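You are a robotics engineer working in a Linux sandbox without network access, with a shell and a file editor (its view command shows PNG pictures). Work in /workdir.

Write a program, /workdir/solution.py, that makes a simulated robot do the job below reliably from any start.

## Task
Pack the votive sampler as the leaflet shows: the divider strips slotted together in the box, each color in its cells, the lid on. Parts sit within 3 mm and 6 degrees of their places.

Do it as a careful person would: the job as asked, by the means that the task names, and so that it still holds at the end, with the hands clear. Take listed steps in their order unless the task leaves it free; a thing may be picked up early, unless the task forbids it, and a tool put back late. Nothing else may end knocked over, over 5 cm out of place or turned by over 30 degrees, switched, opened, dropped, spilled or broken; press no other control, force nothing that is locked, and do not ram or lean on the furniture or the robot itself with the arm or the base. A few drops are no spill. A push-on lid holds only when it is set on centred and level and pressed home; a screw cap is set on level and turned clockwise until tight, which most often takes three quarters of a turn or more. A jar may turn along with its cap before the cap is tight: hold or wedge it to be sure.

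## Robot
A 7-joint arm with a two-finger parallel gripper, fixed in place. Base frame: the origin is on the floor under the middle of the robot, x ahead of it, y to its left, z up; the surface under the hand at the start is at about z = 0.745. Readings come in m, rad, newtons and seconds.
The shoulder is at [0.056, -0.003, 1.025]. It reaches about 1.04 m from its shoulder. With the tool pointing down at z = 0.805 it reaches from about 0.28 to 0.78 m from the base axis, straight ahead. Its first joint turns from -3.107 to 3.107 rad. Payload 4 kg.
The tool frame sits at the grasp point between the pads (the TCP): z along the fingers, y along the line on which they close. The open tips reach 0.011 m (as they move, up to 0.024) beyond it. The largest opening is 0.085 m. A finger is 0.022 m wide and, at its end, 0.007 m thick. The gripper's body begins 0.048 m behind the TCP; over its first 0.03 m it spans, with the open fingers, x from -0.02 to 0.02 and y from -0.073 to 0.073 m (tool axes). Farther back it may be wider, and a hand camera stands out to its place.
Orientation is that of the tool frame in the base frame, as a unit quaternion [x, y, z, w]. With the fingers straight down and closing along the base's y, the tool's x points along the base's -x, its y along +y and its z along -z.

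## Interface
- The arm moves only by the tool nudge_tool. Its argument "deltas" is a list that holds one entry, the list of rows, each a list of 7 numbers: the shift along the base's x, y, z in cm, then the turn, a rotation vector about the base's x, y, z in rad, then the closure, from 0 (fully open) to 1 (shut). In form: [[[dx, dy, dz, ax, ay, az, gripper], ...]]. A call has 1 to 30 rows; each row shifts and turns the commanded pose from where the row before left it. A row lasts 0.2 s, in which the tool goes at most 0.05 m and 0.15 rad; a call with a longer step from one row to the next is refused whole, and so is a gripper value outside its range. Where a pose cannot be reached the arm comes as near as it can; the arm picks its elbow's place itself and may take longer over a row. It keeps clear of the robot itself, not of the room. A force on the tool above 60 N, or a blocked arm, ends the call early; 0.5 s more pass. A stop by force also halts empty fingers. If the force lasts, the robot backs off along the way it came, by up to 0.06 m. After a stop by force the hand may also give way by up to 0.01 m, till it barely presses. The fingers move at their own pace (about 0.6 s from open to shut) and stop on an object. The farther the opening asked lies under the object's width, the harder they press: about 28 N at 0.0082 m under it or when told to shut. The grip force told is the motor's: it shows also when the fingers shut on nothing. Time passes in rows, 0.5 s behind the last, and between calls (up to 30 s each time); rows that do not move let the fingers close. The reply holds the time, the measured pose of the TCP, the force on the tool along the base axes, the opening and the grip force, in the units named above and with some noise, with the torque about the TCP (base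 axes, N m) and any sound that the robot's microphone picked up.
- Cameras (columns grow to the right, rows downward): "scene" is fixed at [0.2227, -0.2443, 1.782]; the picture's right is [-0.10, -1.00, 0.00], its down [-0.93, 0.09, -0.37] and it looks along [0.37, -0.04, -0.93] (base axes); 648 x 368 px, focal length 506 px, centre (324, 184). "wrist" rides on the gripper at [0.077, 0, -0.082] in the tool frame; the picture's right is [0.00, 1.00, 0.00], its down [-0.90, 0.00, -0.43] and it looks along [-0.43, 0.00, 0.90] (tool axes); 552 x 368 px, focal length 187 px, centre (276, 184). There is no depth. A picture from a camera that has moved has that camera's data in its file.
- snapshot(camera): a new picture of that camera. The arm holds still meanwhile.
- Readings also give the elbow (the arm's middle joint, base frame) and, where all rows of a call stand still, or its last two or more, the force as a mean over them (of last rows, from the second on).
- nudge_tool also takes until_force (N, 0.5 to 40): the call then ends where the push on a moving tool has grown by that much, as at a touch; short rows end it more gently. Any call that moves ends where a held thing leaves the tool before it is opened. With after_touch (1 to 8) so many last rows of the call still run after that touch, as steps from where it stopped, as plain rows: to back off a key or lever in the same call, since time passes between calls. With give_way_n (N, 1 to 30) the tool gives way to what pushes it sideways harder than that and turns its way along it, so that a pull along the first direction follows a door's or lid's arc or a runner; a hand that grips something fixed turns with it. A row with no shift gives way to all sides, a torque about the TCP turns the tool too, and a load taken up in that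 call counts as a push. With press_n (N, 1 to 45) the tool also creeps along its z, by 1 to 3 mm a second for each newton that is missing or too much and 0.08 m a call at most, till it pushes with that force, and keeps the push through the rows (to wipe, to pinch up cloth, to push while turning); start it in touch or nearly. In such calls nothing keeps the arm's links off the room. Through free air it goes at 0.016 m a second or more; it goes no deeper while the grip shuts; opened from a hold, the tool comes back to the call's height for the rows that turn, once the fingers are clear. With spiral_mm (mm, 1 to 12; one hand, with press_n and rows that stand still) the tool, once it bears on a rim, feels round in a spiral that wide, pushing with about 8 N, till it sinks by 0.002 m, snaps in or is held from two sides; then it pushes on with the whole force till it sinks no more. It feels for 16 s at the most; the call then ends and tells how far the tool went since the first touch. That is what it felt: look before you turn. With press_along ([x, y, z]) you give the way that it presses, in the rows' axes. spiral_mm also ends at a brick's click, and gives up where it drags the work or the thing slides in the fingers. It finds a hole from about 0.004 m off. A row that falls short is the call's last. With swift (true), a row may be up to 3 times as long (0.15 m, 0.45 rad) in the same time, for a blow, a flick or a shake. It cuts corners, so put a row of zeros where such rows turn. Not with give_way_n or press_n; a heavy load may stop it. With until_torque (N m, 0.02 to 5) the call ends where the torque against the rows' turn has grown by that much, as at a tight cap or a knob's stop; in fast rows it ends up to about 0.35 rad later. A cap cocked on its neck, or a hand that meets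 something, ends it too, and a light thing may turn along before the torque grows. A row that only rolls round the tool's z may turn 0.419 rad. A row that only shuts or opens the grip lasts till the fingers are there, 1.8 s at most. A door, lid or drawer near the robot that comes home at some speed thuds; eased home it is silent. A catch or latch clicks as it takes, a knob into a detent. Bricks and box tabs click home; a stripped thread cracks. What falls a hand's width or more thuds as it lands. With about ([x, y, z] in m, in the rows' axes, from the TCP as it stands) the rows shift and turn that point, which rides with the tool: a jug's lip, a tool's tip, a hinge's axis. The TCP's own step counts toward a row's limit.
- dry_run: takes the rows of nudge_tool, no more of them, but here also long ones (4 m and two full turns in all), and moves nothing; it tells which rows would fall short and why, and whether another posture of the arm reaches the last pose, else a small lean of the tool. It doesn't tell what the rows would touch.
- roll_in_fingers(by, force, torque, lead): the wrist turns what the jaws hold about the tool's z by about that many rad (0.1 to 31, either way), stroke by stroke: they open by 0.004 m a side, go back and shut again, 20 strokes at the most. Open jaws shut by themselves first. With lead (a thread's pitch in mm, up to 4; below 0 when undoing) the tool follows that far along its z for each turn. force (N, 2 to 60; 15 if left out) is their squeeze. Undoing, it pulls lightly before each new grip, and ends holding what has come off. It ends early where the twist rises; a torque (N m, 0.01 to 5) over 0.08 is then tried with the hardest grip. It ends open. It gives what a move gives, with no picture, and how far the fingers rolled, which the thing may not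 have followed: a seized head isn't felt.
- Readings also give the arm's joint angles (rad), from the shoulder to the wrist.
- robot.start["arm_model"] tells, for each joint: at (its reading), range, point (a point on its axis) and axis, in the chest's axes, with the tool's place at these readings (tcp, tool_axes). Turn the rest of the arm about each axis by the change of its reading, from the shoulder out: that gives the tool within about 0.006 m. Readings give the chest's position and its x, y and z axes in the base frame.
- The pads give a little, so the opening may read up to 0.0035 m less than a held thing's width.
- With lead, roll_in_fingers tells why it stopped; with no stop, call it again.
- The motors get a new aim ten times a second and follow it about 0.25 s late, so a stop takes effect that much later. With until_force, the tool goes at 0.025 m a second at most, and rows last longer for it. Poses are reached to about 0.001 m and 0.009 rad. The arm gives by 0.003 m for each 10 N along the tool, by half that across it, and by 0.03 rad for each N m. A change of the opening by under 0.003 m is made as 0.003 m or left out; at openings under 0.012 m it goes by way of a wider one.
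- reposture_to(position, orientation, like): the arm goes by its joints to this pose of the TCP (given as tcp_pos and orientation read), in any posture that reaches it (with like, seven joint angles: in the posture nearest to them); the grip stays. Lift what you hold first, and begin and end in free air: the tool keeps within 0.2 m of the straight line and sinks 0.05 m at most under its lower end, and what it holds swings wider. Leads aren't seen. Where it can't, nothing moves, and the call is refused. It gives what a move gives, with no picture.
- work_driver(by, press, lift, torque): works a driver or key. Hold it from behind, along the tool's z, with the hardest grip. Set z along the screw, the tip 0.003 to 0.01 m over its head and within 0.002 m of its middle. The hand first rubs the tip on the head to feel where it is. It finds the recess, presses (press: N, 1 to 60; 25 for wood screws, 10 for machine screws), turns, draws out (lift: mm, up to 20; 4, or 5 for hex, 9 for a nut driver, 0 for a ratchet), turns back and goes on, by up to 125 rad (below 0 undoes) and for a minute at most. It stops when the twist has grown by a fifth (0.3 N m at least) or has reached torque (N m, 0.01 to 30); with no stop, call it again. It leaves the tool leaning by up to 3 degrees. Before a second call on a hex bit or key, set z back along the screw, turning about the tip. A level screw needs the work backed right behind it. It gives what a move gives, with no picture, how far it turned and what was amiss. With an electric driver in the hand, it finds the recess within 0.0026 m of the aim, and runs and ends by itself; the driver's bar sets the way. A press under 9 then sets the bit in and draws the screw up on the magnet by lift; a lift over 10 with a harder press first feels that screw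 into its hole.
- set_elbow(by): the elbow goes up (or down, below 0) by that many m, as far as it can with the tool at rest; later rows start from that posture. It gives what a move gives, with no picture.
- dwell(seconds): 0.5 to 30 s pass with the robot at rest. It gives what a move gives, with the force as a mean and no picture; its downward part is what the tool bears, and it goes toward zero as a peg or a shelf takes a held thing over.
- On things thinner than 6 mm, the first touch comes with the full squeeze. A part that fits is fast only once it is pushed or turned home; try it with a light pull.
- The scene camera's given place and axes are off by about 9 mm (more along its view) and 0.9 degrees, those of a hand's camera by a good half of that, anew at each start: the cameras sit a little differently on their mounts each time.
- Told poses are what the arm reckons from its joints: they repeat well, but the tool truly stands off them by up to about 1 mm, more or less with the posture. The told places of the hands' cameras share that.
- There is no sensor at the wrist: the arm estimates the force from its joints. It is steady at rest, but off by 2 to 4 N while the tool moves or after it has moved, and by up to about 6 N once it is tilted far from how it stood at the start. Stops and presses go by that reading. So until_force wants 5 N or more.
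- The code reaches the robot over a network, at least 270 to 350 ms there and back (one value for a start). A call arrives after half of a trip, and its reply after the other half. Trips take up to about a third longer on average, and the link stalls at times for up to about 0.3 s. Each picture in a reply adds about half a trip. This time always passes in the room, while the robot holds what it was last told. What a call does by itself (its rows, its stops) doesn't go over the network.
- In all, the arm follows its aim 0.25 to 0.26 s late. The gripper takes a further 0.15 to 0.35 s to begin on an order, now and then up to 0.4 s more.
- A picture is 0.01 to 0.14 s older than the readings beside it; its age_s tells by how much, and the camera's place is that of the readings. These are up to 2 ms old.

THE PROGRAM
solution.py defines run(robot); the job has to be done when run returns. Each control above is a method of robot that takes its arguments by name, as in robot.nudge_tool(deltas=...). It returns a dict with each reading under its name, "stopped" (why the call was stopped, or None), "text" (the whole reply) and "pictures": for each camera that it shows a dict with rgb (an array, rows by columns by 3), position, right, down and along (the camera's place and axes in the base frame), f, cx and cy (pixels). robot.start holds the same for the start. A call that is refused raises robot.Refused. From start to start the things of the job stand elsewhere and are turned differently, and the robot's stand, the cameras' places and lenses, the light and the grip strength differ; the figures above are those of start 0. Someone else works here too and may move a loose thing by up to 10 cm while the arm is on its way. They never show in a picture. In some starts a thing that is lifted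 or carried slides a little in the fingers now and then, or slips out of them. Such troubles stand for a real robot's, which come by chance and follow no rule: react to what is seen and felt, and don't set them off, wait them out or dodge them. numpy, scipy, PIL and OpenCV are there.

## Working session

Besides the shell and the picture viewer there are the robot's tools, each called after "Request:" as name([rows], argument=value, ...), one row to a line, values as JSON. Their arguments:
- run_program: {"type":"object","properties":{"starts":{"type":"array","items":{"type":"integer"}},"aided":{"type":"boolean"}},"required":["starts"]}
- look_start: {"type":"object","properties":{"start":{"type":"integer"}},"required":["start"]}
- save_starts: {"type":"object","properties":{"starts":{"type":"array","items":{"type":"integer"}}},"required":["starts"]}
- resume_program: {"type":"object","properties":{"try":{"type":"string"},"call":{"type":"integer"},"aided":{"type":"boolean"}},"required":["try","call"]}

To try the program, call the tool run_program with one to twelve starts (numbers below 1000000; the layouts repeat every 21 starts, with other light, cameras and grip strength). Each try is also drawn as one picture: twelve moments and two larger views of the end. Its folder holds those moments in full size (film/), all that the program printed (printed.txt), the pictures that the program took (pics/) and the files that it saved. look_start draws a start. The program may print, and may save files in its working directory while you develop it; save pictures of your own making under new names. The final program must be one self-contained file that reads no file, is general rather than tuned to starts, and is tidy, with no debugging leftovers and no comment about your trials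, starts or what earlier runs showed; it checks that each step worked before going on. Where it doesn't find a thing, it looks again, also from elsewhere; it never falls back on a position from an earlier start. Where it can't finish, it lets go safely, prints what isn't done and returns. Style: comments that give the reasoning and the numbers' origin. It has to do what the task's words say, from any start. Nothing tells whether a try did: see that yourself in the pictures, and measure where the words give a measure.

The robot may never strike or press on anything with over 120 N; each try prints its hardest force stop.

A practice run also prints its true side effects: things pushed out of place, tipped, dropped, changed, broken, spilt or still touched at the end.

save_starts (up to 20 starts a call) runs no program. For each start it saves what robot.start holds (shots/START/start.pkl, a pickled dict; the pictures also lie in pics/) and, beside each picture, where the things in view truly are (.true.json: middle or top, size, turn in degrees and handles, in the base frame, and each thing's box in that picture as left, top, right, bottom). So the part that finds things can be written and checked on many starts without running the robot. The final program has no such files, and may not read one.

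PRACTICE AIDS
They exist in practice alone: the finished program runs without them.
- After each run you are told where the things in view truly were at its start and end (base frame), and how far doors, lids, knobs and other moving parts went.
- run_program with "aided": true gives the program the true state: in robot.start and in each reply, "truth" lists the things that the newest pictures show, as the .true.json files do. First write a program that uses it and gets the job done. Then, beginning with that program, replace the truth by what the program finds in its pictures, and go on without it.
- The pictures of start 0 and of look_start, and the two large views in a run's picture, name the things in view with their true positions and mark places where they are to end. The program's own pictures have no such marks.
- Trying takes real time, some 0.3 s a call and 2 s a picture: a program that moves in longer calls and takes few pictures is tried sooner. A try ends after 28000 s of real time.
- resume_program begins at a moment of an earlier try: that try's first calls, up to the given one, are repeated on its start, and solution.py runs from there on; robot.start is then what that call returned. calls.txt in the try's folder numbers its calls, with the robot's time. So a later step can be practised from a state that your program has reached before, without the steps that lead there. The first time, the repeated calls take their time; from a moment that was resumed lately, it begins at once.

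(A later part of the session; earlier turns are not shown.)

```bash
cd /workdir && cat build.sh && wc -l src/* && ./build.sh final && sed -n 1,420p solution.py
```

```text
#!/bin/bash
cd /workdir
if [ "$1" = final ]; then cat src/*.py > solution.py; else cat src/*.py $2 dev_tail.py > solution.py; fi
python -m py_compile solution.py && wc -l solution.py
  224 src/a_geom.py
   77 src/b_arm.py
  212 src/c_view.py
   78 src/d_box.py
  157 src/e_strip.py
  111 src/f_votive.py
   41 src/g_lid.py
   63 src/h_site.py
   88 src/i_scene.py
  254 src/j_plan.py
  557 src/k_job.py
 1862 total
1862 solution.py
"""Pack the votive sampler: four divider strips, nine votives, the lid.

Everything is located with the wrist camera, whose seat on the gripper is
calibrated on the box at the outset. Lengths are in metres and angles in
degrees unless a name says otherwise; a pose is a 4 x 4 matrix.
"""
from collections import namedtuple
from contextlib import suppress
from functools import lru_cache, partial
from itertools import product

import cv2
import numpy as np
from scipy.spatial.transform import Rotation

MM = 1e-3
UP = np.array([0.0, 0.0, 1.0])
CORNERS = np.array(list(product((-1, 1), repeat=3)))

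# The leaflet, for a box whose label faces the robot: the brown strips run
# parallel to the label, the white ones across; then the votives go in row by
# row from the back, each row listed from left to right.
LEAFLET = (("pink", "green", "purple"),
           ("purple", "pink", "green"),
           ("green", "purple", "pink"))

# Sizes of the kit, measured in rectified close-ups. The box's frame lies in the
# middle of its rim, with x away from the robot and z up.
RIM_Z = 0.788                 # only a first guess: the calibration measures it
FLOOR, BOARD, TABLE = -30 * MM, -34 * MM, -43 * MM    # heights under the rim
BOX_IN, BOX_TOP, BOX_OUT = 73.5 * MM, 75 * MM, 76.5 * MM   # half widths: inside, flat of the rim, outside
RIM_BEVEL = 3.5 * MM          # depth of the chamfer round the outside of the rim
PITCH = 50 * MM               # from cell to cell, and from divider to divider
STRIP_HALF, STRIP_THICK, STRIP_HIGH = 73 * MM, 3 * MM, 28 * MM
R_FOOT, R_TOP, VOTIVE_HIGH, WICK = 19.9 * MM, 21 * MM, 47.3 * MM, 8 * MM
LID_HALF, WINDOW_HALF, RIBBON_HALF = 80.5 * MM, 68.5 * MM, 7.2 * MM
LID_HIGH, KNOB_HIGH, KNOB_R = 60 * MM, 20 * MM, 11 * MM

# The arm, from its joint model.
SHOULDER = np.array([0.06, 0.0, 1.025])
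UPPER_ARM, FOREARM, WRIST_TO_TCP = 0.421, 0.314, 0.3095
FULL_GAP = 85 * MM
CAMERA_SEAT = np.array([0.077, 0.0, -0.082])
FINGERS_DOWN = np.diag([1.0, -1.0, -1.0])


class Retry(Exception):
    """A step did not work: the job looks again and repeats it."""


# ---------------------------------------------------------------- geometry

def unit(v):
    return v / np.linalg.norm(v, axis=-1, keepdims=True)


def wrap(angle, period=360.0):
    return (angle + period / 2) % period - period / 2


def pose(p=(0, 0, 0), R=None):
    T = np.eye(4)
    T[:3, 3] = p
    if R is not None:
        T[:3, :3] = R
    return T


def turn(axis, angle):
    return Rotation.from_euler(axis, angle, degrees=True).as_matrix()


def twist(v):
    """The pose made of a shift v[:3] and a rotation vector v[3:] (rad)."""
    return pose(v[:3], Rotation.from_rotvec(v[3:6]).as_matrix())


def inv(T):
    return pose(-T[:3, :3].T @ T[:3, 3], T[:3, :3].T)


def apply(T, points):
    return np.asarray(points, float) @ T[:3, :3].T + T[:3, 3]


def shifted(T, d):
    return pose(T[:3, 3] + d, T[:3, :3])


def at_height(T, z):
    return shifted(T, (z - T[2, 3]) * UP)


def misfit(A, B):
    """Distance and angle between two poses."""
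    angle = Rotation.from_matrix(A[:3, :3].T @ B[:3, :3]).magnitude()
    return np.linalg.norm(A[:3, 3] - B[:3, 3]), np.degrees(angle)


def blend(A, B, share):
    """The pose that lies `share` of the way from A to B."""
    step = inv(A) @ B
    return A @ twist(share * np.r_[step[:3, 3], Rotation.from_matrix(step[:3, :3]).as_rotvec()])


def bearing(v):
    return np.degrees(np.arctan2(v[1], v[0]))


def outward(point):
    """The heading that leads away from the robot at a point."""
    return bearing(point - SHOULDER)


def lean(axis):
    """Angle of a direction from the vertical."""
    return np.degrees(np.arccos(np.clip(axis[2], -1, 1)))


def hand(heading, tilt=0.0, roll=0.0):
    """Tool axes with the camera's side toward `heading`; `tilt` swings the
    fingertips from straight down toward that side, about the closing line."""
    return turn("ZYX", [heading, -tilt, roll]) @ FINGERS_DOWN


def hand_angles(T):
    """The inverse of hand(). The last joint's stop lies where the camera faces
    the robot, so the heading is counted from the direction away from it."""
    R = T[:3, :3] @ FINGERS_DOWN
    away = outward(T[:3, 3])
    return np.array([away + wrap(bearing(R[:, 0]) - away), 90 - lean(R[:, 0]), bearing(R[2, :0:-1])])


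def wrist(T):
    """The middle of the wrist, from the shoulder."""
    return T[:3, 3] - WRIST_TO_TCP * T[:3, 2] - SHOULDER


def between(A, B, count):
    """Poses from A (left out) to B. The wrist goes round the robot on an arc, which keeps it in reach,
    the TCP rises evenly, and the hand turns the way that the last joint allows."""
    ends = [[np.hypot(*wrist(T)[:2]), bearing(wrist(T)), T[2, 3], *hand_angles(T)] for T in (A, B)]
    poses = []
    for radius, direction, z, *angles in np.linspace(*ends, count + 1)[1:]:
        R = hand(*angles)
        poses.append(at_height(pose(SHOULDER + radius * turn("z", direction)[:, 0] + WRIST_TO_TCP * R[:, 2], R), z))
    return poses


def spaced(A, B, length, angle):
    """The way from A to B in steps no longer than `length` and `angle`."""
    rough = np.array([A, *between(A, B, 8)])[:, :3, 3]
    longest = np.linalg.norm(np.diff(rough, axis=0), axis=1).max()
    return between(A, B, int(max(8 * longest / length, np.abs(hand_angles(B) - hand_angles(A)).sum() / angle)) + 1)


def wrist_bend(T):
    """With the elbow up: how far the hand is bent down from the forearm's line, and how far to the side."""
    arm = wrist(T)
    d = np.linalg.norm(arm)
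    along = min((UPPER_ARM ** 2 - FOREARM ** 2 + d * d) / (2 * d), UPPER_ARM)
    elbow = along * arm / d + np.sqrt(UPPER_ARM ** 2 - along ** 2) * unit(UP - arm[2] * arm / d ** 2)
    forearm, left = unit(arm - elbow), unit(np.cross(UP, arm))
    down, ahead, side = np.array([np.cross(left, forearm), forearm, left]) @ T[:3, 2]
    return np.degrees([np.arctan2(down, ahead), np.arcsin(abs(side))])


def reachable(T, slack=0.0):
    """Whether the arm takes this pose, elbow up, well inside its joint ranges.
    A `slack` of 1 gives 12 mm and 5 degrees more, for poses that are only passed through."""
    arm, give = wrist(T), 12 * MM * slack
    # Folded, the arm spans 0.25 m; stretched, 0.735 m.
    if not 0.31 - give < np.linalg.norm(arm) < 0.715 + give or np.hypot(*arm[:2]) < 0.26 - give:
        return False
    # A hand that points sideways makes the elbow swing far out, the sooner the straighter the wrist is.
    bend, side = wrist_bend(T)
    return (bend < 105 + 5 * slack and side < 8 + 5 * slack + np.clip(bend, 2, 22)
            and abs(hand_angles(T)[0] - outward(T[:3, 3])) < 140)


def eased(T):
    """The pose with the hand tilted toward upright until it can be turned freely: wrist bent down, and little to the side."""
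    heading, tilt, roll = hand_angles(T)
    for share in np.linspace(1, 0, 11):
        P = pose(T[:3, 3], hand(heading, share * tilt, share * roll))
        bend, side = wrist_bend(P)
        if bend > 20 and side < 15 and reachable(P, 1):
            return P
    return T


def tip_reach(gap):
    """How far the fingertips stand beyond the TCP; they swing on 57 mm links."""
    return 24 * MM - 57 * MM * (1 - np.sqrt(1 - ((gap / 2 - 5 * MM) / (57 * MM)) ** 2))


def gripper_parts(gap):
    """Fingers and linkages as prisms in the tool frame: (half width in x, outline in y, z)."""
    a, tip = gap / 2, tip_reach(gap)
    knuckle = tip - 37.5 * MM
    finger = [(a, tip), (a + 7 * MM, tip), (a + 14 * MM, knuckle), (a, knuckle)]
    linkage = [(a + MM, knuckle), (a + 15 * MM, knuckle), (a + 31 * MM, tip - 55 * MM),
               (62 * MM + a / 4, -78 * MM), (5 * MM, -78 * MM)]
    return [(width, np.array(outline) * [side, 1])
            for side in (1, -1) for width, outline in ((11 * MM, finger), (18 * MM, linkage))]


@lru_cache
def hand_shape(gap):
    """The hand as balls (x, y, z, radius) in the tool frame; on the fingers they shrink to points."""
    balls = [(0, 0, -0.085, 0.038)] + [(0, 0, z, 0.048) for z in np.arange(-0.12, -0.33, -0.03)]
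    balls += [(0.085, y, -0.097, 0.024) for y in (-0.03, 0, 0.03)] + [(0.05, 0, -0.11, 0.03)]      # the camera
    for width, outline in gripper_parts(gap):
        for a, b in zip(outline, np.roll(outline, -1, 0)):
            edge = np.linspace(a, b, int(np.linalg.norm(b - a) / (7 * MM)) + 1, endpoint=False)
            balls += [(x, y, z, 0) for x in np.linspace(-width, width, 5) for y, z in edge]
    return np.array(balls)


def camera_at(eye, heading, tilt):
    """The tool pose that puts the wrist camera at `eye`."""
    R = hand(heading, tilt)
    return pose(eye - R @ CAMERA_SEAT, R)


# --------------------------------------------------------------------- arm

class Arm:
    """Absolute moves on top of the robot's relative rows."""

    def __init__(self, robot):
        self.robot = robot
        self.camera = Camera()
        self.closure = 0.0
        self.read(robot.start)
        self.aim = self.tcp         # where the robot is believed to be commanded

    def read(self, reply):
        self.reply = reply
        self.tcp = pose(reply["tcp_pos"], Rotation.from_quat(reply["orientation"]).as_matrix())
        self.gap = reply["finger_gap"]

    def move(self, goal, speed=0.2, touch=None):
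        """Go to a pose; with `touch` (N), stop at such a push. Tells whether it was reached."""
        # A row lasts 0.2 s and may turn by 8.6 degrees.
        path = [self.aim] + spaced(self.aim, goal, 0.2 * speed, 8)
        rows = [[*map(float, (B - A)[:3, 3] * 100), *map(float, Rotation.from_matrix(B[:3, :3] @ A[:3, :3].T).as_rotvec()),
                 self.closure] for A, B in zip(path, path[1:])]
        options = {"until_force": touch} if touch else {}
        for k in range(0, len(rows), 30):
            self.read(self.robot.nudge_tool(deltas=[rows[k:k + 30]], **options))
            if self.reply["stopped"]:
                self.aim = self.tcp
                return False
        off, turned = misfit(self.tcp, goal)
        # Friction leaves up to a millimetre; more means that the command has ended elsewhere.
        self.aim = self.tcp if off > 1.5 * MM or turned > 1 else blend(goal, self.tcp, 0.2)
        return off < 5 * MM and turned < 2.5

    def settle(self, goal):
        """Go to a pose in free air, and once more if it was missed by more than friction explains."""
        for _ in range(2):
            arrived = self.move(goal, speed=0.1)
            if misfit(self.tcp, goal)[0] < 0.7 * MM:
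                break
            self.aim = blend(self.aim, self.tcp, 0.5)
        return arrived

    def grip(self, gap):
        """Drive the fingers to an opening (0 shuts them hard); tells where they stopped."""
        self.closure = float(np.clip(1 - gap / FULL_GAP, 0, 1))
        self.read(self.robot.nudge_tool(deltas=[[[0, 0, 0, 0, 0, 0, self.closure]] * 2]))
        return self.gap

    def raise_elbow(self):
        """Over many moves the elbow drifts to the side, toward the walls: bring it back over the arm's line."""
        left = unit(np.cross(UP, wrist(self.tcp)))
        if abs((self.reply["elbow"] - SHOULDER) @ left) > 0.08 and wrist_bend(self.tcp)[0] > 15:
            self.read(self.robot.set_elbow(by=0.3))
            self.aim = self.tcp

    def reposture(self, goal):
        """Go to a pose by the joints, in the plain posture: elbow up, neither shoulder nor wrist turned over."""
        plain = [float(np.radians(outward(goal[:3, 3]))), 0.1, 0, 2.1, 0, 0.3, 0]
        self.read(self.robot.reposture_to(position=goal[:3, 3].tolist(), like=plain,
                                          orientation=Rotation.from_matrix(goal[:3, :3]).as_quat().tolist()))
        self.aim = self.tcp

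    def untwist(self, spot):
        """Near its straight position the wrist may turn over, and its joints then run into
        their stops. If so, take the plain posture again, in free air at `spot`."""
        if abs(self.reply["joint angles"][4]) > np.radians(100):
            self.move(at_height(self.aim, spot[2]))
            self.move(eased(self.aim))
            self.move(pose(spot, hand(outward(spot), 10)))
            # With the wrist nearly straight, turning it back hardly swings the tool.
            self.reposture(pose(spot, hand(outward(spot), 35)))

    def look(self):
        return View(self.robot.snapshot(camera="wrist")["pictures"]["wrist"], self.tcp, self.gap, self.camera)


# ---------------------------------------------------------------- pictures

# The colours in the room, as log(red / green) and log(blue / green) after white
# balance. These ratios hardly change with the shading.
COLOURS = {"pink": (0.33, 0.06), "purple": (0.17, 0.42), "green": (-0.23, -0.31),
           "mat": (-0.33, 0.0), "lid": (-0.46, -0.26), "ribbon": (0.2, -0.64),
           "brown": (0.2, -0.35), "cream": (0.06, -0.13), "white": (0.0, 0.0), "label": (0.62, -0.07)}


class Camera:
    """What is learned about the wrist camera in this start."""

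    def __init__(self):
        self.mount = np.eye(4)      # its true seat, seen from its told one
        self.gains = np.ones(3)     # undo its colour cast


class View:
    """A wrist picture with the pose that it was taken from."""

    def __init__(self, picture, tcp, gap, camera):
        self.raw = np.asarray(picture["rgb"], np.float32)
        axes = np.column_stack([picture["right"], picture["down"], picture["along"]])
        self.told = pose(picture["position"], Rotation.from_matrix(axes).as_matrix())
        self.f = picture["f"]
        self.centre = np.array([picture["cx"], picture["cy"]]) - 0.5    # pixel middles lie at whole numbers
        self.tcp, self.gap, self.camera = tcp, gap, camera
        self.cache = {}

    @property
    def pose(self):
        return self.told @ self.camera.mount

    @property
    def eye(self):
        return self.pose[:3, 3]

    def project(self, points, mount=None):
        T = self.pose if mount is None else self.told @ mount
        local = (np.asarray(points, float) - T[:3, 3]) @ T[:3, :3]
        return local[..., :2] / np.maximum(local[..., 2:], 5 * MM) * self.f + self.centre

    def rays(self, uv):
        uv = (np.asarray(uv, float) - self.centre) / self.f
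        return np.concatenate([uv, np.ones_like(uv[..., :1])], -1) @ self.pose[:3, :3].T

    def on_level(self, uv, z):
        """Where the rays through these pixels meet the height z."""
        rays = self.rays(uv)
        return self.eye + rays * (z - self.eye[2]) / np.minimum(rays[..., 2:], -0.05)

    def kept(self, name, make):
        """A derived image, made once for each state of the camera's calibration."""
        key = (name, self.camera.mount.tobytes(), self.camera.gains.tobytes())
        if key not in self.cache:
            self.cache[key] = make()
        return self.cache[key]

    @property
    def rgb(self):
        """White-balanced, with the grain smoothed."""
        return self.kept("rgb", lambda: cv2.GaussianBlur(self.raw * self.camera.gains.astype(np.float32), (0, 0), 0.6))

    @property
    def clear(self):
        """1 where the gripper does not cover the picture."""
        def make():
            covered = np.zeros(self.raw.shape[:2], np.uint8)
            palm = (20 * MM, np.array([(y, z) for y in (-45 * MM, 45 * MM) for z in (-48 * MM, -78 * MM)]))
            for width, outline in gripper_parts(self.gap) + [palm]:
                covered |= self.outline(apply(self.tcp, [(x, y, z) for x in (-width, width) for y, z in outline]))
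            covered[[0, -1], :] = covered[:, [0, -1]] = 1
            return np.float32(1 - cv2.dilate(covered, np.ones((7, 7), np.uint8)))
        return self.kept("clear", make)

    def sees(self, uv):
        return sample(self.clear, uv) > 0.99

    def outline(self, corners):
        """The picture of a convex thing, as a mask."""
        hull = cv2.convexHull(self.project(corners).clip(-999, 1999).round().astype(np.int32))
        return cv2.fillConvexPoly(np.zeros(self.raw.shape[:2], np.uint8), hull, 1)

    def mask(self, *names):
        """1 where the nearest of the known colours is one of these."""
        def labels():
            logs = np.log(self.rgb + 4)
            chroma = logs[..., None, ::2] - logs[..., None, 1:2]
            return ((chroma - np.float32(list(COLOURS.values()))) ** 2).sum(-1).argmin(-1)
        wanted = np.isin(list(COLOURS), names)
        return self.kept(names, lambda: np.float32(wanted[self.kept("labels", labels)] * self.clear))

    def from_above(self, image, grid, z):
        """An image resampled on a grid of base x, y at the height z."""
        return sample(image, self.project(np.dstack([grid, np.full(grid.shape[:2], z)])))


def sample(image, uv):
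    """Bilinear samples of an image; zero outside it."""
    rows = np.float32(uv if uv.ndim == 3 else uv.reshape(1, -1, 2)).clip(-9, 9999)
    values = cv2.remap(image, rows, None, cv2.INTER_LINEAR) if uv.size else np.zeros(0)
    return values.reshape(uv.shape[:-1] + image.shape[2:])


def floor_grid(middle, half, step):
    """Base x, y on a square grid."""
    n = int(half / step)
    return middle[:2] + step * np.stack(np.mgrid[-n:n + 1, -n:n + 1], -1)


def balance(view):
    """The grey table is the commonest bright thing in an overview: make it neutral."""
    pixels = view.raw[view.clear > 0]
    light = pixels.sum(1)
    low, high = np.percentile(light, [60, 90])
    view.camera.gains = 150 / np.median(pixels[(light >= low) & (light <= high)], axis=0)
```

```bash
cd /workdir && sed -n 420,800p solution.py
```

```text
# ----------------------------------------------------------- fitting models

LEVEL = (20 * MM, 20 * MM, 0, 0, 0, 0.2)                # the freedom of a thing that stands flat (m, rad)
LOOSE = (20 * MM, 20 * MM, 10 * MM, 0.1, 0.1, 0.2)      # and of one that may lean


def straight_edge(view, T, start, end, out, count):
    """Points along a model's edge, and its normals in the picture."""
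    points = np.linspace(start, end, count)
    uv = view.project(apply(T, points))
    normal = unit(view.project(apply(T, points + 0.01 * (end - start))) - uv)[:, ::-1] * [1, -1]
    side = np.sum((view.project(apply(T, points + MM * out)) - uv) * normal, 1)
    return points, normal * np.where(side < 0, -1, 1)[:, None]


def silhouette(view, T, corners):
    """Points about 3 px apart on the outline of a convex model, and its normals in the picture."""
    uv = view.project(apply(T, corners))
    a = cv2.convexHull(np.float32(uv), returnPoints=False)[:, 0]
    b = np.roll(a, -1)
    length = np.linalg.norm(uv[b] - uv[a], axis=1)
    counts = np.clip(np.round(length / 3), 1, 60).astype(int)
    share = np.concatenate([(np.arange(n) + 0.5) / n for n in counts])[:, None]
    a, b = np.repeat(a, counts), np.repeat(b, counts)
    return corners[a] + share * (corners[b] - corners[a]), unit(uv[b] - uv[a])[:, ::-1] * [1, -1]


class Marks:
    """The edges found in one view near a model's points: where, within `reach`
    pixels along the normals, the colours of `mask` end. No edge is expected
    beside the colours named in `hidden`; with `by_hue`, changes of shade do not count."""

    def __init__(self, view, T, points, normal, mask, reach, hidden=(), by_hue=False):
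        uv = view.project(apply(T, points))
        steps = np.arange(-reach - 2, reach + 2.01, 0.25)
        line = uv[:, None] + steps[:, None] * normal[:, None]
        along = normal[:, None, ::-1] * [1, -1]
        rgb, inside = (sum(sample(image, line + k * along) for k in (-0.7, 0, 0.7)) / 3 for image in (view.rgb, mask))
        rgb = 300 * rgb / (rgb.sum(2, keepdims=True) + 10) if by_hue else rgb
        steps = steps[8:-8]
        ends = np.clip(inside[:, :-16] - inside[:, 16:], 0, 1)
        contrast = np.linalg.norm(rgb[:, 5:-11] - rgb[:, 11:-5], axis=2) * (ends > 0.3)
        best = (contrast * ends / (1 + (steps / reach) ** 2)).argmax(1)
        # The centroid of the contrast's peak places the edge to a fraction of a pixel.
        peak = contrast * (np.abs(np.arange(len(steps)) - best[:, None]) <= 5)
        weight = np.clip(peak - 0.7 * peak.max(1, keepdims=True), 0, None)
        found = uv + (weight @ steps / (weight.sum(1) + 1e-9))[:, None] * normal
        in_sight = view.sees(uv - 2 * normal) & view.sees(uv + 2 * normal)
        if hidden:
            in_sight &= sample(view.mask(*hidden), uv + 4 * normal) < 0.5
        good = in_sight & view.sees(found + 2 * normal) & (peak.max(1) > 5) & (np.abs(steps[best]) < reach)
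        self.view, self.expected = view, in_sight.sum()
        self.points, self.found, self.normal = points[good], found[good], normal[good]

    def errors(self, T, mount=None):
        return np.sum((self.view.project(apply(T, self.points), mount) - self.found) * self.normal, 1)


def solve(errors, v, give, scale):
    """Robust Gauss-Newton from `v`. `give` is how far from zero each unknown may
    plausibly lie (0 holds it), `scale` the error at which trust halves."""
    free = np.flatnonzero(give)
    prior = (0.5 / np.asarray(give)[free]) ** 2
    v = np.array(v, float)
    for _ in range(5):
        e = errors(v)
        J = np.column_stack([(errors(v + 1e-6 * step) - e) / 1e-6 for step in np.eye(len(v))[free]])
        w = 1 / (1 + (e / scale) ** 2)
        v[free] -= np.linalg.solve(J.T @ (w[:, None] * J) + np.diag(prior), J.T @ (w * e) + prior * v[free])
    return v


def fit(views, T, find_marks, give, reaches, axes=np.eye(3)):
    """Move the pose T, by shifts and turns about `axes`, onto the edges in the views.

    Returns it with the share of the edges in sight that then fit."""
    frame = pose(T[:3, 3], axes)
    local = inv(frame) @ T

    def errors(v):
        # Blur widens a thing on all sides alike: that is the seventh unknown, in pixels.
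        moved = frame @ twist(v) @ local
        return np.concatenate([m.errors(moved) for m in marks]) + v[6]

    v = np.zeros(7)
    for reach in reaches:
        marks = [m for view in views for m in find_marks(view, T, reach)]
        if sum(len(m.points) for m in marks) < 8:
            return T, 0.0
        v = solve(errors, v, [*give, 0.1], 0.25 * reach)
        T = frame @ twist(v) @ local
    return T, np.sum(np.abs(errors(v)) < 1.2) / sum(m.expected for m in marks)


# --------------------------------------------------------------------- box

SIDES = [(turn("z", 90 * k)[:, 0], turn("z", 90 * k)[:, 1]) for k in range(4)]    # (outward, along)


def spot_box(view, near, within):
    """A rough pose of the box within a distance of a point, with a score: a pale square frame
    ringed by dark mat. In plain view it scores 0.7 or more, and other things up to 0.55."""
    step = 2 * MM
    grid = floor_grid(near, within + 0.12, step)
    pale = view.from_above(view.mask("cream", "white") - view.mask("mat"), grid, RIM_Z)
    offsets = floor_grid(np.zeros(2), 0.12, step)
    best = (-1.0, None)
    for yaw in range(-45, 45, 3):
        beyond = np.abs(offsets @ turn("z", yaw)[:2, :2]).max(-1) - BOX_OUT
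        # The ring keeps off the rim, which blur widens by up to 3 mm.
        rim, ring = (beyond > -5 * MM) & (beyond < 0), (beyond > 3 * MM) & (beyond < 10 * MM)
        score = cv2.filter2D(pale, -1, rim / rim.sum() - ring / ring.sum(), borderType=cv2.BORDER_CONSTANT) / 2
        score[np.linalg.norm(grid - near[:2], axis=2) > within] = 0
        at = np.unravel_index(score.argmax(), score.shape)
        if score[at] > best[0]:
            best = (score[at], pose([*grid[at], RIM_Z], turn("z", yaw)))
    return best


def first_sight(view):
    """spot_box() before the calibration. The camera's seat is least certain along
    its view, which changes the box's size in the picture: leave it where that fits best."""
    finds = []
    for offset in range(-30, 31, 10):
        view.camera.mount = pose([0, 0, offset * MM])
        finds.append((*spot_box(view, view.eye, 0.3), view.camera.mount))
    score, box, view.camera.mount = max(finds, key=lambda find: find[0])
    return score, box


def rim_marks(view, box, reach):
    """The outline of the box's rim against the mat, which has far less red."""
    eye = apply(inv(box), view.eye)
    for out, along in SIDES:
        slope = (BOX_TOP - eye @ out) / eye[2]
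        if slope > 0.02:            # else the wall is seen from outside
            # Seen steeply, the chamfer's foot makes the outline, else the flat's edge.
            steep = slope * RIM_BEVEL < BOX_OUT - BOX_TOP
            edge = BOX_OUT * out - RIM_BEVEL * UP if steep else BOX_TOP * out
            points, normal = straight_edge(view, box, edge - 68 * MM * along, edge + 68 * MM * along, out, 35)
            yield Marks(view, box, points, normal, view.rgb[..., 0] / 80, reach, ("white", *LEAFLET[0]) * (reach < 8))


def box_marks(view, box, reach):
    """The rim's outline, and its inner edge against the shade in the box, which shows from any side."""
    yield from rim_marks(view, box, reach)
    for out, along in SIDES:
        edge = straight_edge(view, box, BOX_IN * out - 68 * MM * along, BOX_IN * out + 68 * MM * along, -out, 35)
        yield Marks(view, box, *edge, view.rgb[..., 0] / 60, reach, LEAFLET[0])


def calibrate(views, box):
    """Fit the box's pose and the camera's seat to views from several sides; None if they do not fit."""
    camera = views[0].camera

    def unpack(v):
        return box @ twist(v), camera.mount @ twist(v[7:])

    def errors(v):
        moved, mount = unpack(v)
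        return np.concatenate([m.errors(moved, mount) for m in marks]) + v[6]

    for reach in (16, 10, 5, 3, 2, 2):
        marks = [m for view in views for m in (rim_marks if reach > 5 else box_marks)(view, box, reach)]
        if sum(len(m.points) for m in marks) < 50 * len(views):
            return None
        v = solve(errors, np.zeros(13), [0.02, 0.02, 0.01, 0, 0, 0.1, 0.2] + [0.005] * 3 + [0.01] * 3, 0.15 * reach)
        share = np.mean(np.abs(errors(v)) < 0.7)
        box, camera.mount = unpack(v)
    return box if share > 0.7 else None


# ------------------------------------------------------------------ strips

# A strip's frame lies in the middle of its upper edge, with x along it.
STRIP_MIDDLE, STRIP_HALVES = -STRIP_HIGH / 2 * UP, np.array([STRIP_HALF, STRIP_THICK / 2, STRIP_HIGH / 2])
STRIP = STRIP_MIDDLE + CORNERS * STRIP_HALVES
STRIP_FACE = STRIP_MIDDLE + np.array(list(product(np.linspace(-71, 71, 37), [0], np.linspace(-11.5, 11.5, 5)))) * MM
STRIP_TOP = FLOOR + STRIP_HIGH
SEATS = ([("brown", pose([x, 0, STRIP_TOP], turn("z", 90))) for x in (PITCH / 2, -PITCH / 2)]
         + [("white", pose([0, y, STRIP_TOP])) for y in (PITCH / 2, -PITCH / 2)])
# The corners are bevelled. The hand's camera, over the +x end, sees the full length
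# there, and at the other end the shorter upper edge.
STRIP_ENDS = {1: 72.7 * MM, -1: 71 * MM}


def strip_marks(view, strip, reach):
    """A strip's outline against the mat."""
    yield Marks(view, strip, *silhouette(view, strip, STRIP), 1 - view.mask("mat"), reach)


def divider_marks(colour, view, strip, reach):
    """The far side of a strip's upper edge, against the floor of the box, which is less red or less bright."""
    away = -np.sign(apply(inv(strip), view.eye)[1]) * np.array([0, 1, 0])
    ends = [STRIP_THICK / 2 * away + [x, 0, 0] for x in (-60 * MM, 60 * MM)]
    mask = view.mask("brown") if colour == "brown" else view.rgb[..., 2] / 60
    yield Marks(view, strip, *straight_edge(view, strip, *ends, away, 40), mask, reach, by_hue=colour == "brown")


def strip_colour(view, strip):
    line = view.project(apply(strip, np.linspace([-60 * MM, 0, 0], [60 * MM, 0, 0], 40)))
    red, _, blue = np.median(sample(view.rgb, line[view.sees(line)]), axis=0)
    return "brown" if red > 1.2 * blue else "white"


def find_strips(view, box):
    """The strips that stand on the mat, as (colour, pose).

    A strip's upper edge is a line of its length with mat beyond both of its
    ends and along the side that faces away from the camera."""
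    step, z = 2 * MM, box[2, 3] + BOARD + STRIP_HIGH
    grid = floor_grid(box[:2, 3], 0.36, step)
    mat, other = (view.from_above(image, grid, z) for image in (view.mask("mat"), view.clear - view.mask("mat")))
    offsets = floor_grid(np.zeros(2), STRIP_HALF + 12 * MM, step)
    best, yaws = np.zeros_like(mat), np.zeros_like(mat)

    def mean(image, along, across):
        local = offsets @ axes
        region = (local[..., 0] > along[0]) & (local[..., 0] < along[1]) & (np.abs(local[..., 1] - across) < 1.6 * MM)
        return cv2.filter2D(image, -1, np.float32(region / region.sum()), borderType=cv2.BORDER_CONSTANT)

    length, beyond = np.array([-1, 1]) * STRIP_HALF, STRIP_HALF + np.array([4, 11]) * MM
    for yaw in bearing(box[:3, 0]) + np.arange(-90, 90, 3):
        axes = turn("z", yaw)[:2, :2]
        far_side = np.where((grid - view.eye[:2]) @ axes[:, 1] > 0, mean(mat, length, 6 * MM), mean(mat, length, -6 * MM))
        score = mean(other, length, 0) * far_side * mean(mat, beyond, 0) * mean(mat, -beyond[::-1], 0)
        yaws[score > best] = yaw
        best = np.maximum(best, score)
    best[np.abs((grid - box[:2, 3]) @ box[:2, :2]).max(-1) < BOX_OUT + 15 * MM] = 0
    found = []
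    while best.max() > 0.45:
        at = np.unravel_index(best.argmax(), best.shape)
        rough = pose([*grid[at], z], turn("z", yaws[at]))
        strip, share = fit([view], rough, strip_marks, LEVEL, (4, 2, 2))
        if share > 0.55:
            found.append((strip_colour(view, strip), strip))
        local = np.abs((grid - grid[at]) @ rough[:2, :2])
        best[(local[..., 0] < STRIP_HALF) & (local[..., 1] < 20 * MM)] = 0
    return found


def strip_end(view, strip, side, reach):
    """How far along its x the strip's end on `side` (+1 or -1) lies off the
    model's, seen from within the strip's plane; None if there is no such end."""
    step = 0.25 * MM
    along = STRIP_ENDS[side] + np.arange(-reach - 3 * MM, reach + 3 * MM, step)
    across = np.arange(-22, 23) * step
    points = np.stack(np.meshgrid(side * along, across, [0.0], indexing="ij"), -1)[:, :, 0]
    image = cv2.blur(sample(view.rgb, view.project(apply(strip, points))), (5, 5))
    # The colour must change on the strip's line, and a ridge must end there; an edge
    # of the background runs across the flanks as well. The fingers' play is 1.5 mm.
    line, flanks = image[:, 16:29], (image[:, 3:16], image[:, 29:42])
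    ridge = np.minimum(*(np.linalg.norm(line - flank, axis=2) for flank in flanks))
    change = np.linalg.norm(line[16:] - line[:-16], axis=2)
    score = np.minimum(change, ridge[:-16] - ridge[16:])
    row, column = np.unravel_index(score.argmax(), score.shape)
    if score[row, column] < 12:
        return None
    slope = np.linalg.norm(line[10:-6, column] - line[6:-10, column], axis=1) * (np.abs(np.arange(len(score)) - row) <= 7)
    weight = np.clip(slope - 0.7 * slope.max(), 0, None)
    return side * (weight @ along[8:-8] / weight.sum() - STRIP_ENDS[side])


def strip_mask(view, colour):
    """In the box, a white strip takes on the tint of the floor."""
    return view.mask("brown") if colour == "brown" else view.mask("white", "cream")


def strip_evidence(view, colour, solids):
    """An image: 1 where a strip's colour shows though the known solids have another there,
    below 0 where it does not show and could not be hidden either, else 0."""
    shows = strip_mask(view, colour)
    rays = view.rays(np.dstack(np.indices(shows.shape)[::-1]))
    depth, expected = np.full(shows.shape, np.inf), np.full(shows.shape, "ground")
    for name, T, half in solids:
        faces = (np.multiply.outer([-1, 1], half) - apply(inv(T), view.eye))[:, None, None] / (rays @ T[:3, :3])
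        enters, leaves = faces.min(0).max(-1), faces.max(0).min(-1)
        nearer = (0 < enters) & (enters < np.minimum(leaves, depth))
        depth[nearer], expected[nearer] = enters[nearer], name
    # The table, the box's floor and the lid's window are pale as well; only the walls and the white strips hide much.
    known, cover = (cv2.dilate(np.uint8(np.isin(expected, names)), np.ones((3, 3), np.uint8))
                    for names in (["brown"] if colour == "brown" else ["white", "ground"], ["white"]))
    return cv2.GaussianBlur(np.float32(shows * (1 - known) - (view.clear - shows) * (1 - cover)), (0, 0), 1.2)


def search_strip(views, evidence, near):
    """The pose in which a strip covers the most evidence: random tries, narrowed round the best."""
    rng = np.random.default_rng(0)
    spread = np.array([90 * MM, 90 * MM, 35 * MM, 90, 25, 90])      # of its middle, and of its yaw, pitch and roll
    tries = np.r_[near, 0, 0, 0] + rng.uniform(-1, 1, (30000, 6)) * spread
    for share in 0.15 * 0.8 ** np.arange(15):
        R = turn("ZYX", tries[:, 3:])
        points = tries[:, None, :3] + (STRIP_FACE - STRIP_MIDDLE) @ R.transpose(0, 2, 1)
        score = 0
        for view, image in zip(views, evidence):
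            width = np.abs(np.einsum("ni,nij->nj", unit(view.eye - tries[:, :3]), R)) @ [0, STRIP_HIGH, STRIP_THICK]
            # At first, a try that covers the strip only in part has to count for something.
            values = sample(image, view.project(points))
            score = score + width * np.maximum(values, (1 - 5 * share) * values).mean(1)
        ranked = tries[np.argsort(-score)]
        # Flat tries are the quickest to score, and would crowd out the upright ones: each roll keeps its best.
        best = np.vstack([ranked[(ranked[:, 5] + 22.5) // 45 % 4 == k][:15] for k in range(4)])
        tries = np.vstack([best, np.repeat(best, 50, 0) + share * spread * rng.normal(size=(50 * len(best), 6))])
    return pose(ranked[0, :3], turn("ZYX", ranked[0, 3:])) @ pose(-STRIP_MIDDLE)


def slot_contrast(views, colour, strip):
    """How plainly the two slots show where they should: in a brown strip's upper half, a white one's lower."""
    depths = np.linspace(2, 12, 6) + (14 if colour == "white" else 0)
    points = np.array(list(product(np.arange(-7, 8), (-25, 25), depths))).reshape(15, -1, 3) @ [[1, 0, 0], [1, 0, 0], [0, 0, -1]]
    light = sum(np.log(sample(view.rgb[..., 0], view.project(apply(strip, points * MM))) + 4).mean(1) for view in views)
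    return ((light[:-10] + light[10:]) / 2 - light[5:-5]).max() / len(views)


def find_fallen(views, colour, solids, near):
    """The pose of a strip that lies or stands in any way near a point; None if there is none."""
    def marks(view, T, reach):
        yield Marks(view, T, *silhouette(view, T, STRIP), strip_mask(view, colour), reach)

    evidence = [strip_evidence(view, colour, solids) for view in views]
    rough = search_strip(views, evidence, near)
    strip, _ = fit(views, rough, marks, (5 * MM, 5 * MM, 5 * MM, 0.2, 0.05, 0.05), (4, 3, 2, 2), rough[:3, :3])
    # Over the pale box, only a fifth of a white strip stands out.
    if np.mean([sample(image, view.project(apply(strip, STRIP_FACE))) for view, image in zip(views, evidence)]) < 0.08:
        return None
    turned = strip @ pose(2 * STRIP_MIDDLE, turn("x", 180))
    # A strip that has toppled has hardly gone on to stand on its head.
    return max(strip, turned, key=lambda T: slot_contrast(views, colour, T) + 0.03 * T[2, 2])

# ----------------------------------------------------------------- votives

# A votive's frame lies in the middle of its wax, with z toward the wick. Its foot has a 2 mm bevel.
HALF_HIGH = VOTIVE_HIGH / 2
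RING = np.array([turn("z", angle)[:, 0] for angle in range(0, 360, 10)])
VOTIVE = np.vstack([radius * RING + z * UP for radius, z in
                    ((R_FOOT - 2 * MM, -HALF_HIGH), (R_FOOT, 2 * MM - HALF_HIGH), (R_TOP, HALF_HIGH))])
R_MIDDLE = (R_FOOT + R_TOP) / 2


class Votive:
    def __init__(self, colour, T, in_cell=False):
        self.colour, self.pose, self.in_cell = colour, T, in_cell

    @property
    def middle(self):
        return self.pose[:3, 3]

    @property
    def lying(self):
        return bool(45 < lean(self.pose[:3, 2]) < 135)

    def marks(self, view, T, reach):
        """Its outline; in a cell, the neighbours may hide all but the top."""
        points, normal = silhouette(view, T, VOTIVE)
        shows = points @ T[2, :3] > (HALF_HIGH - 4 * MM if self.in_cell else -1)
        yield Marks(view, T, points[shows], normal[shows], view.mask(self.colour), reach)

    def outline(self, view):
        return view.outline(apply(self.pose, VOTIVE))

    def in_sight(self, view):
        """The share of it that is neither behind the gripper nor outside the picture."""
        return view.sees(view.project(apply(self.pose, VOTIVE))).mean()

    def is_gone(self, view):
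        """Whether the view shows its place without it."""
        inside = self.outline(view) * view.clear
        return self.in_sight(view) > 0.7 and (inside * view.mask(self.colour)).sum() < 0.25 * inside.sum()

    def distance_field(self):
        wax = cylinder(self.pose, R_TOP, -HALF_HIGH, HALF_HIGH)
        wick = cylinder(self.pose, MM, 0, HALF_HIGH + WICK)
        return lambda points: np.minimum(wax(points), wick(points))

    def wick_contrast(self, view):
        """How strongly a speck stands out of the wax on the end that faces the camera."""
        end = np.sign(apply(inv(self.pose), view.eye)[2]) * UP
        near = np.array([(HALF_HIGH + h) * end + r * RING for h in np.arange(0, WICK, MM) for r in np.arange(0, 3 * MM, MM / 2)])
        wax = np.float32(cv2.medianBlur(np.uint8(view.rgb.clip(0, 255)), 7))
        specks = np.linalg.norm(view.rgb - wax, axis=2) / (np.linalg.norm(wax, axis=2) + 100)
```

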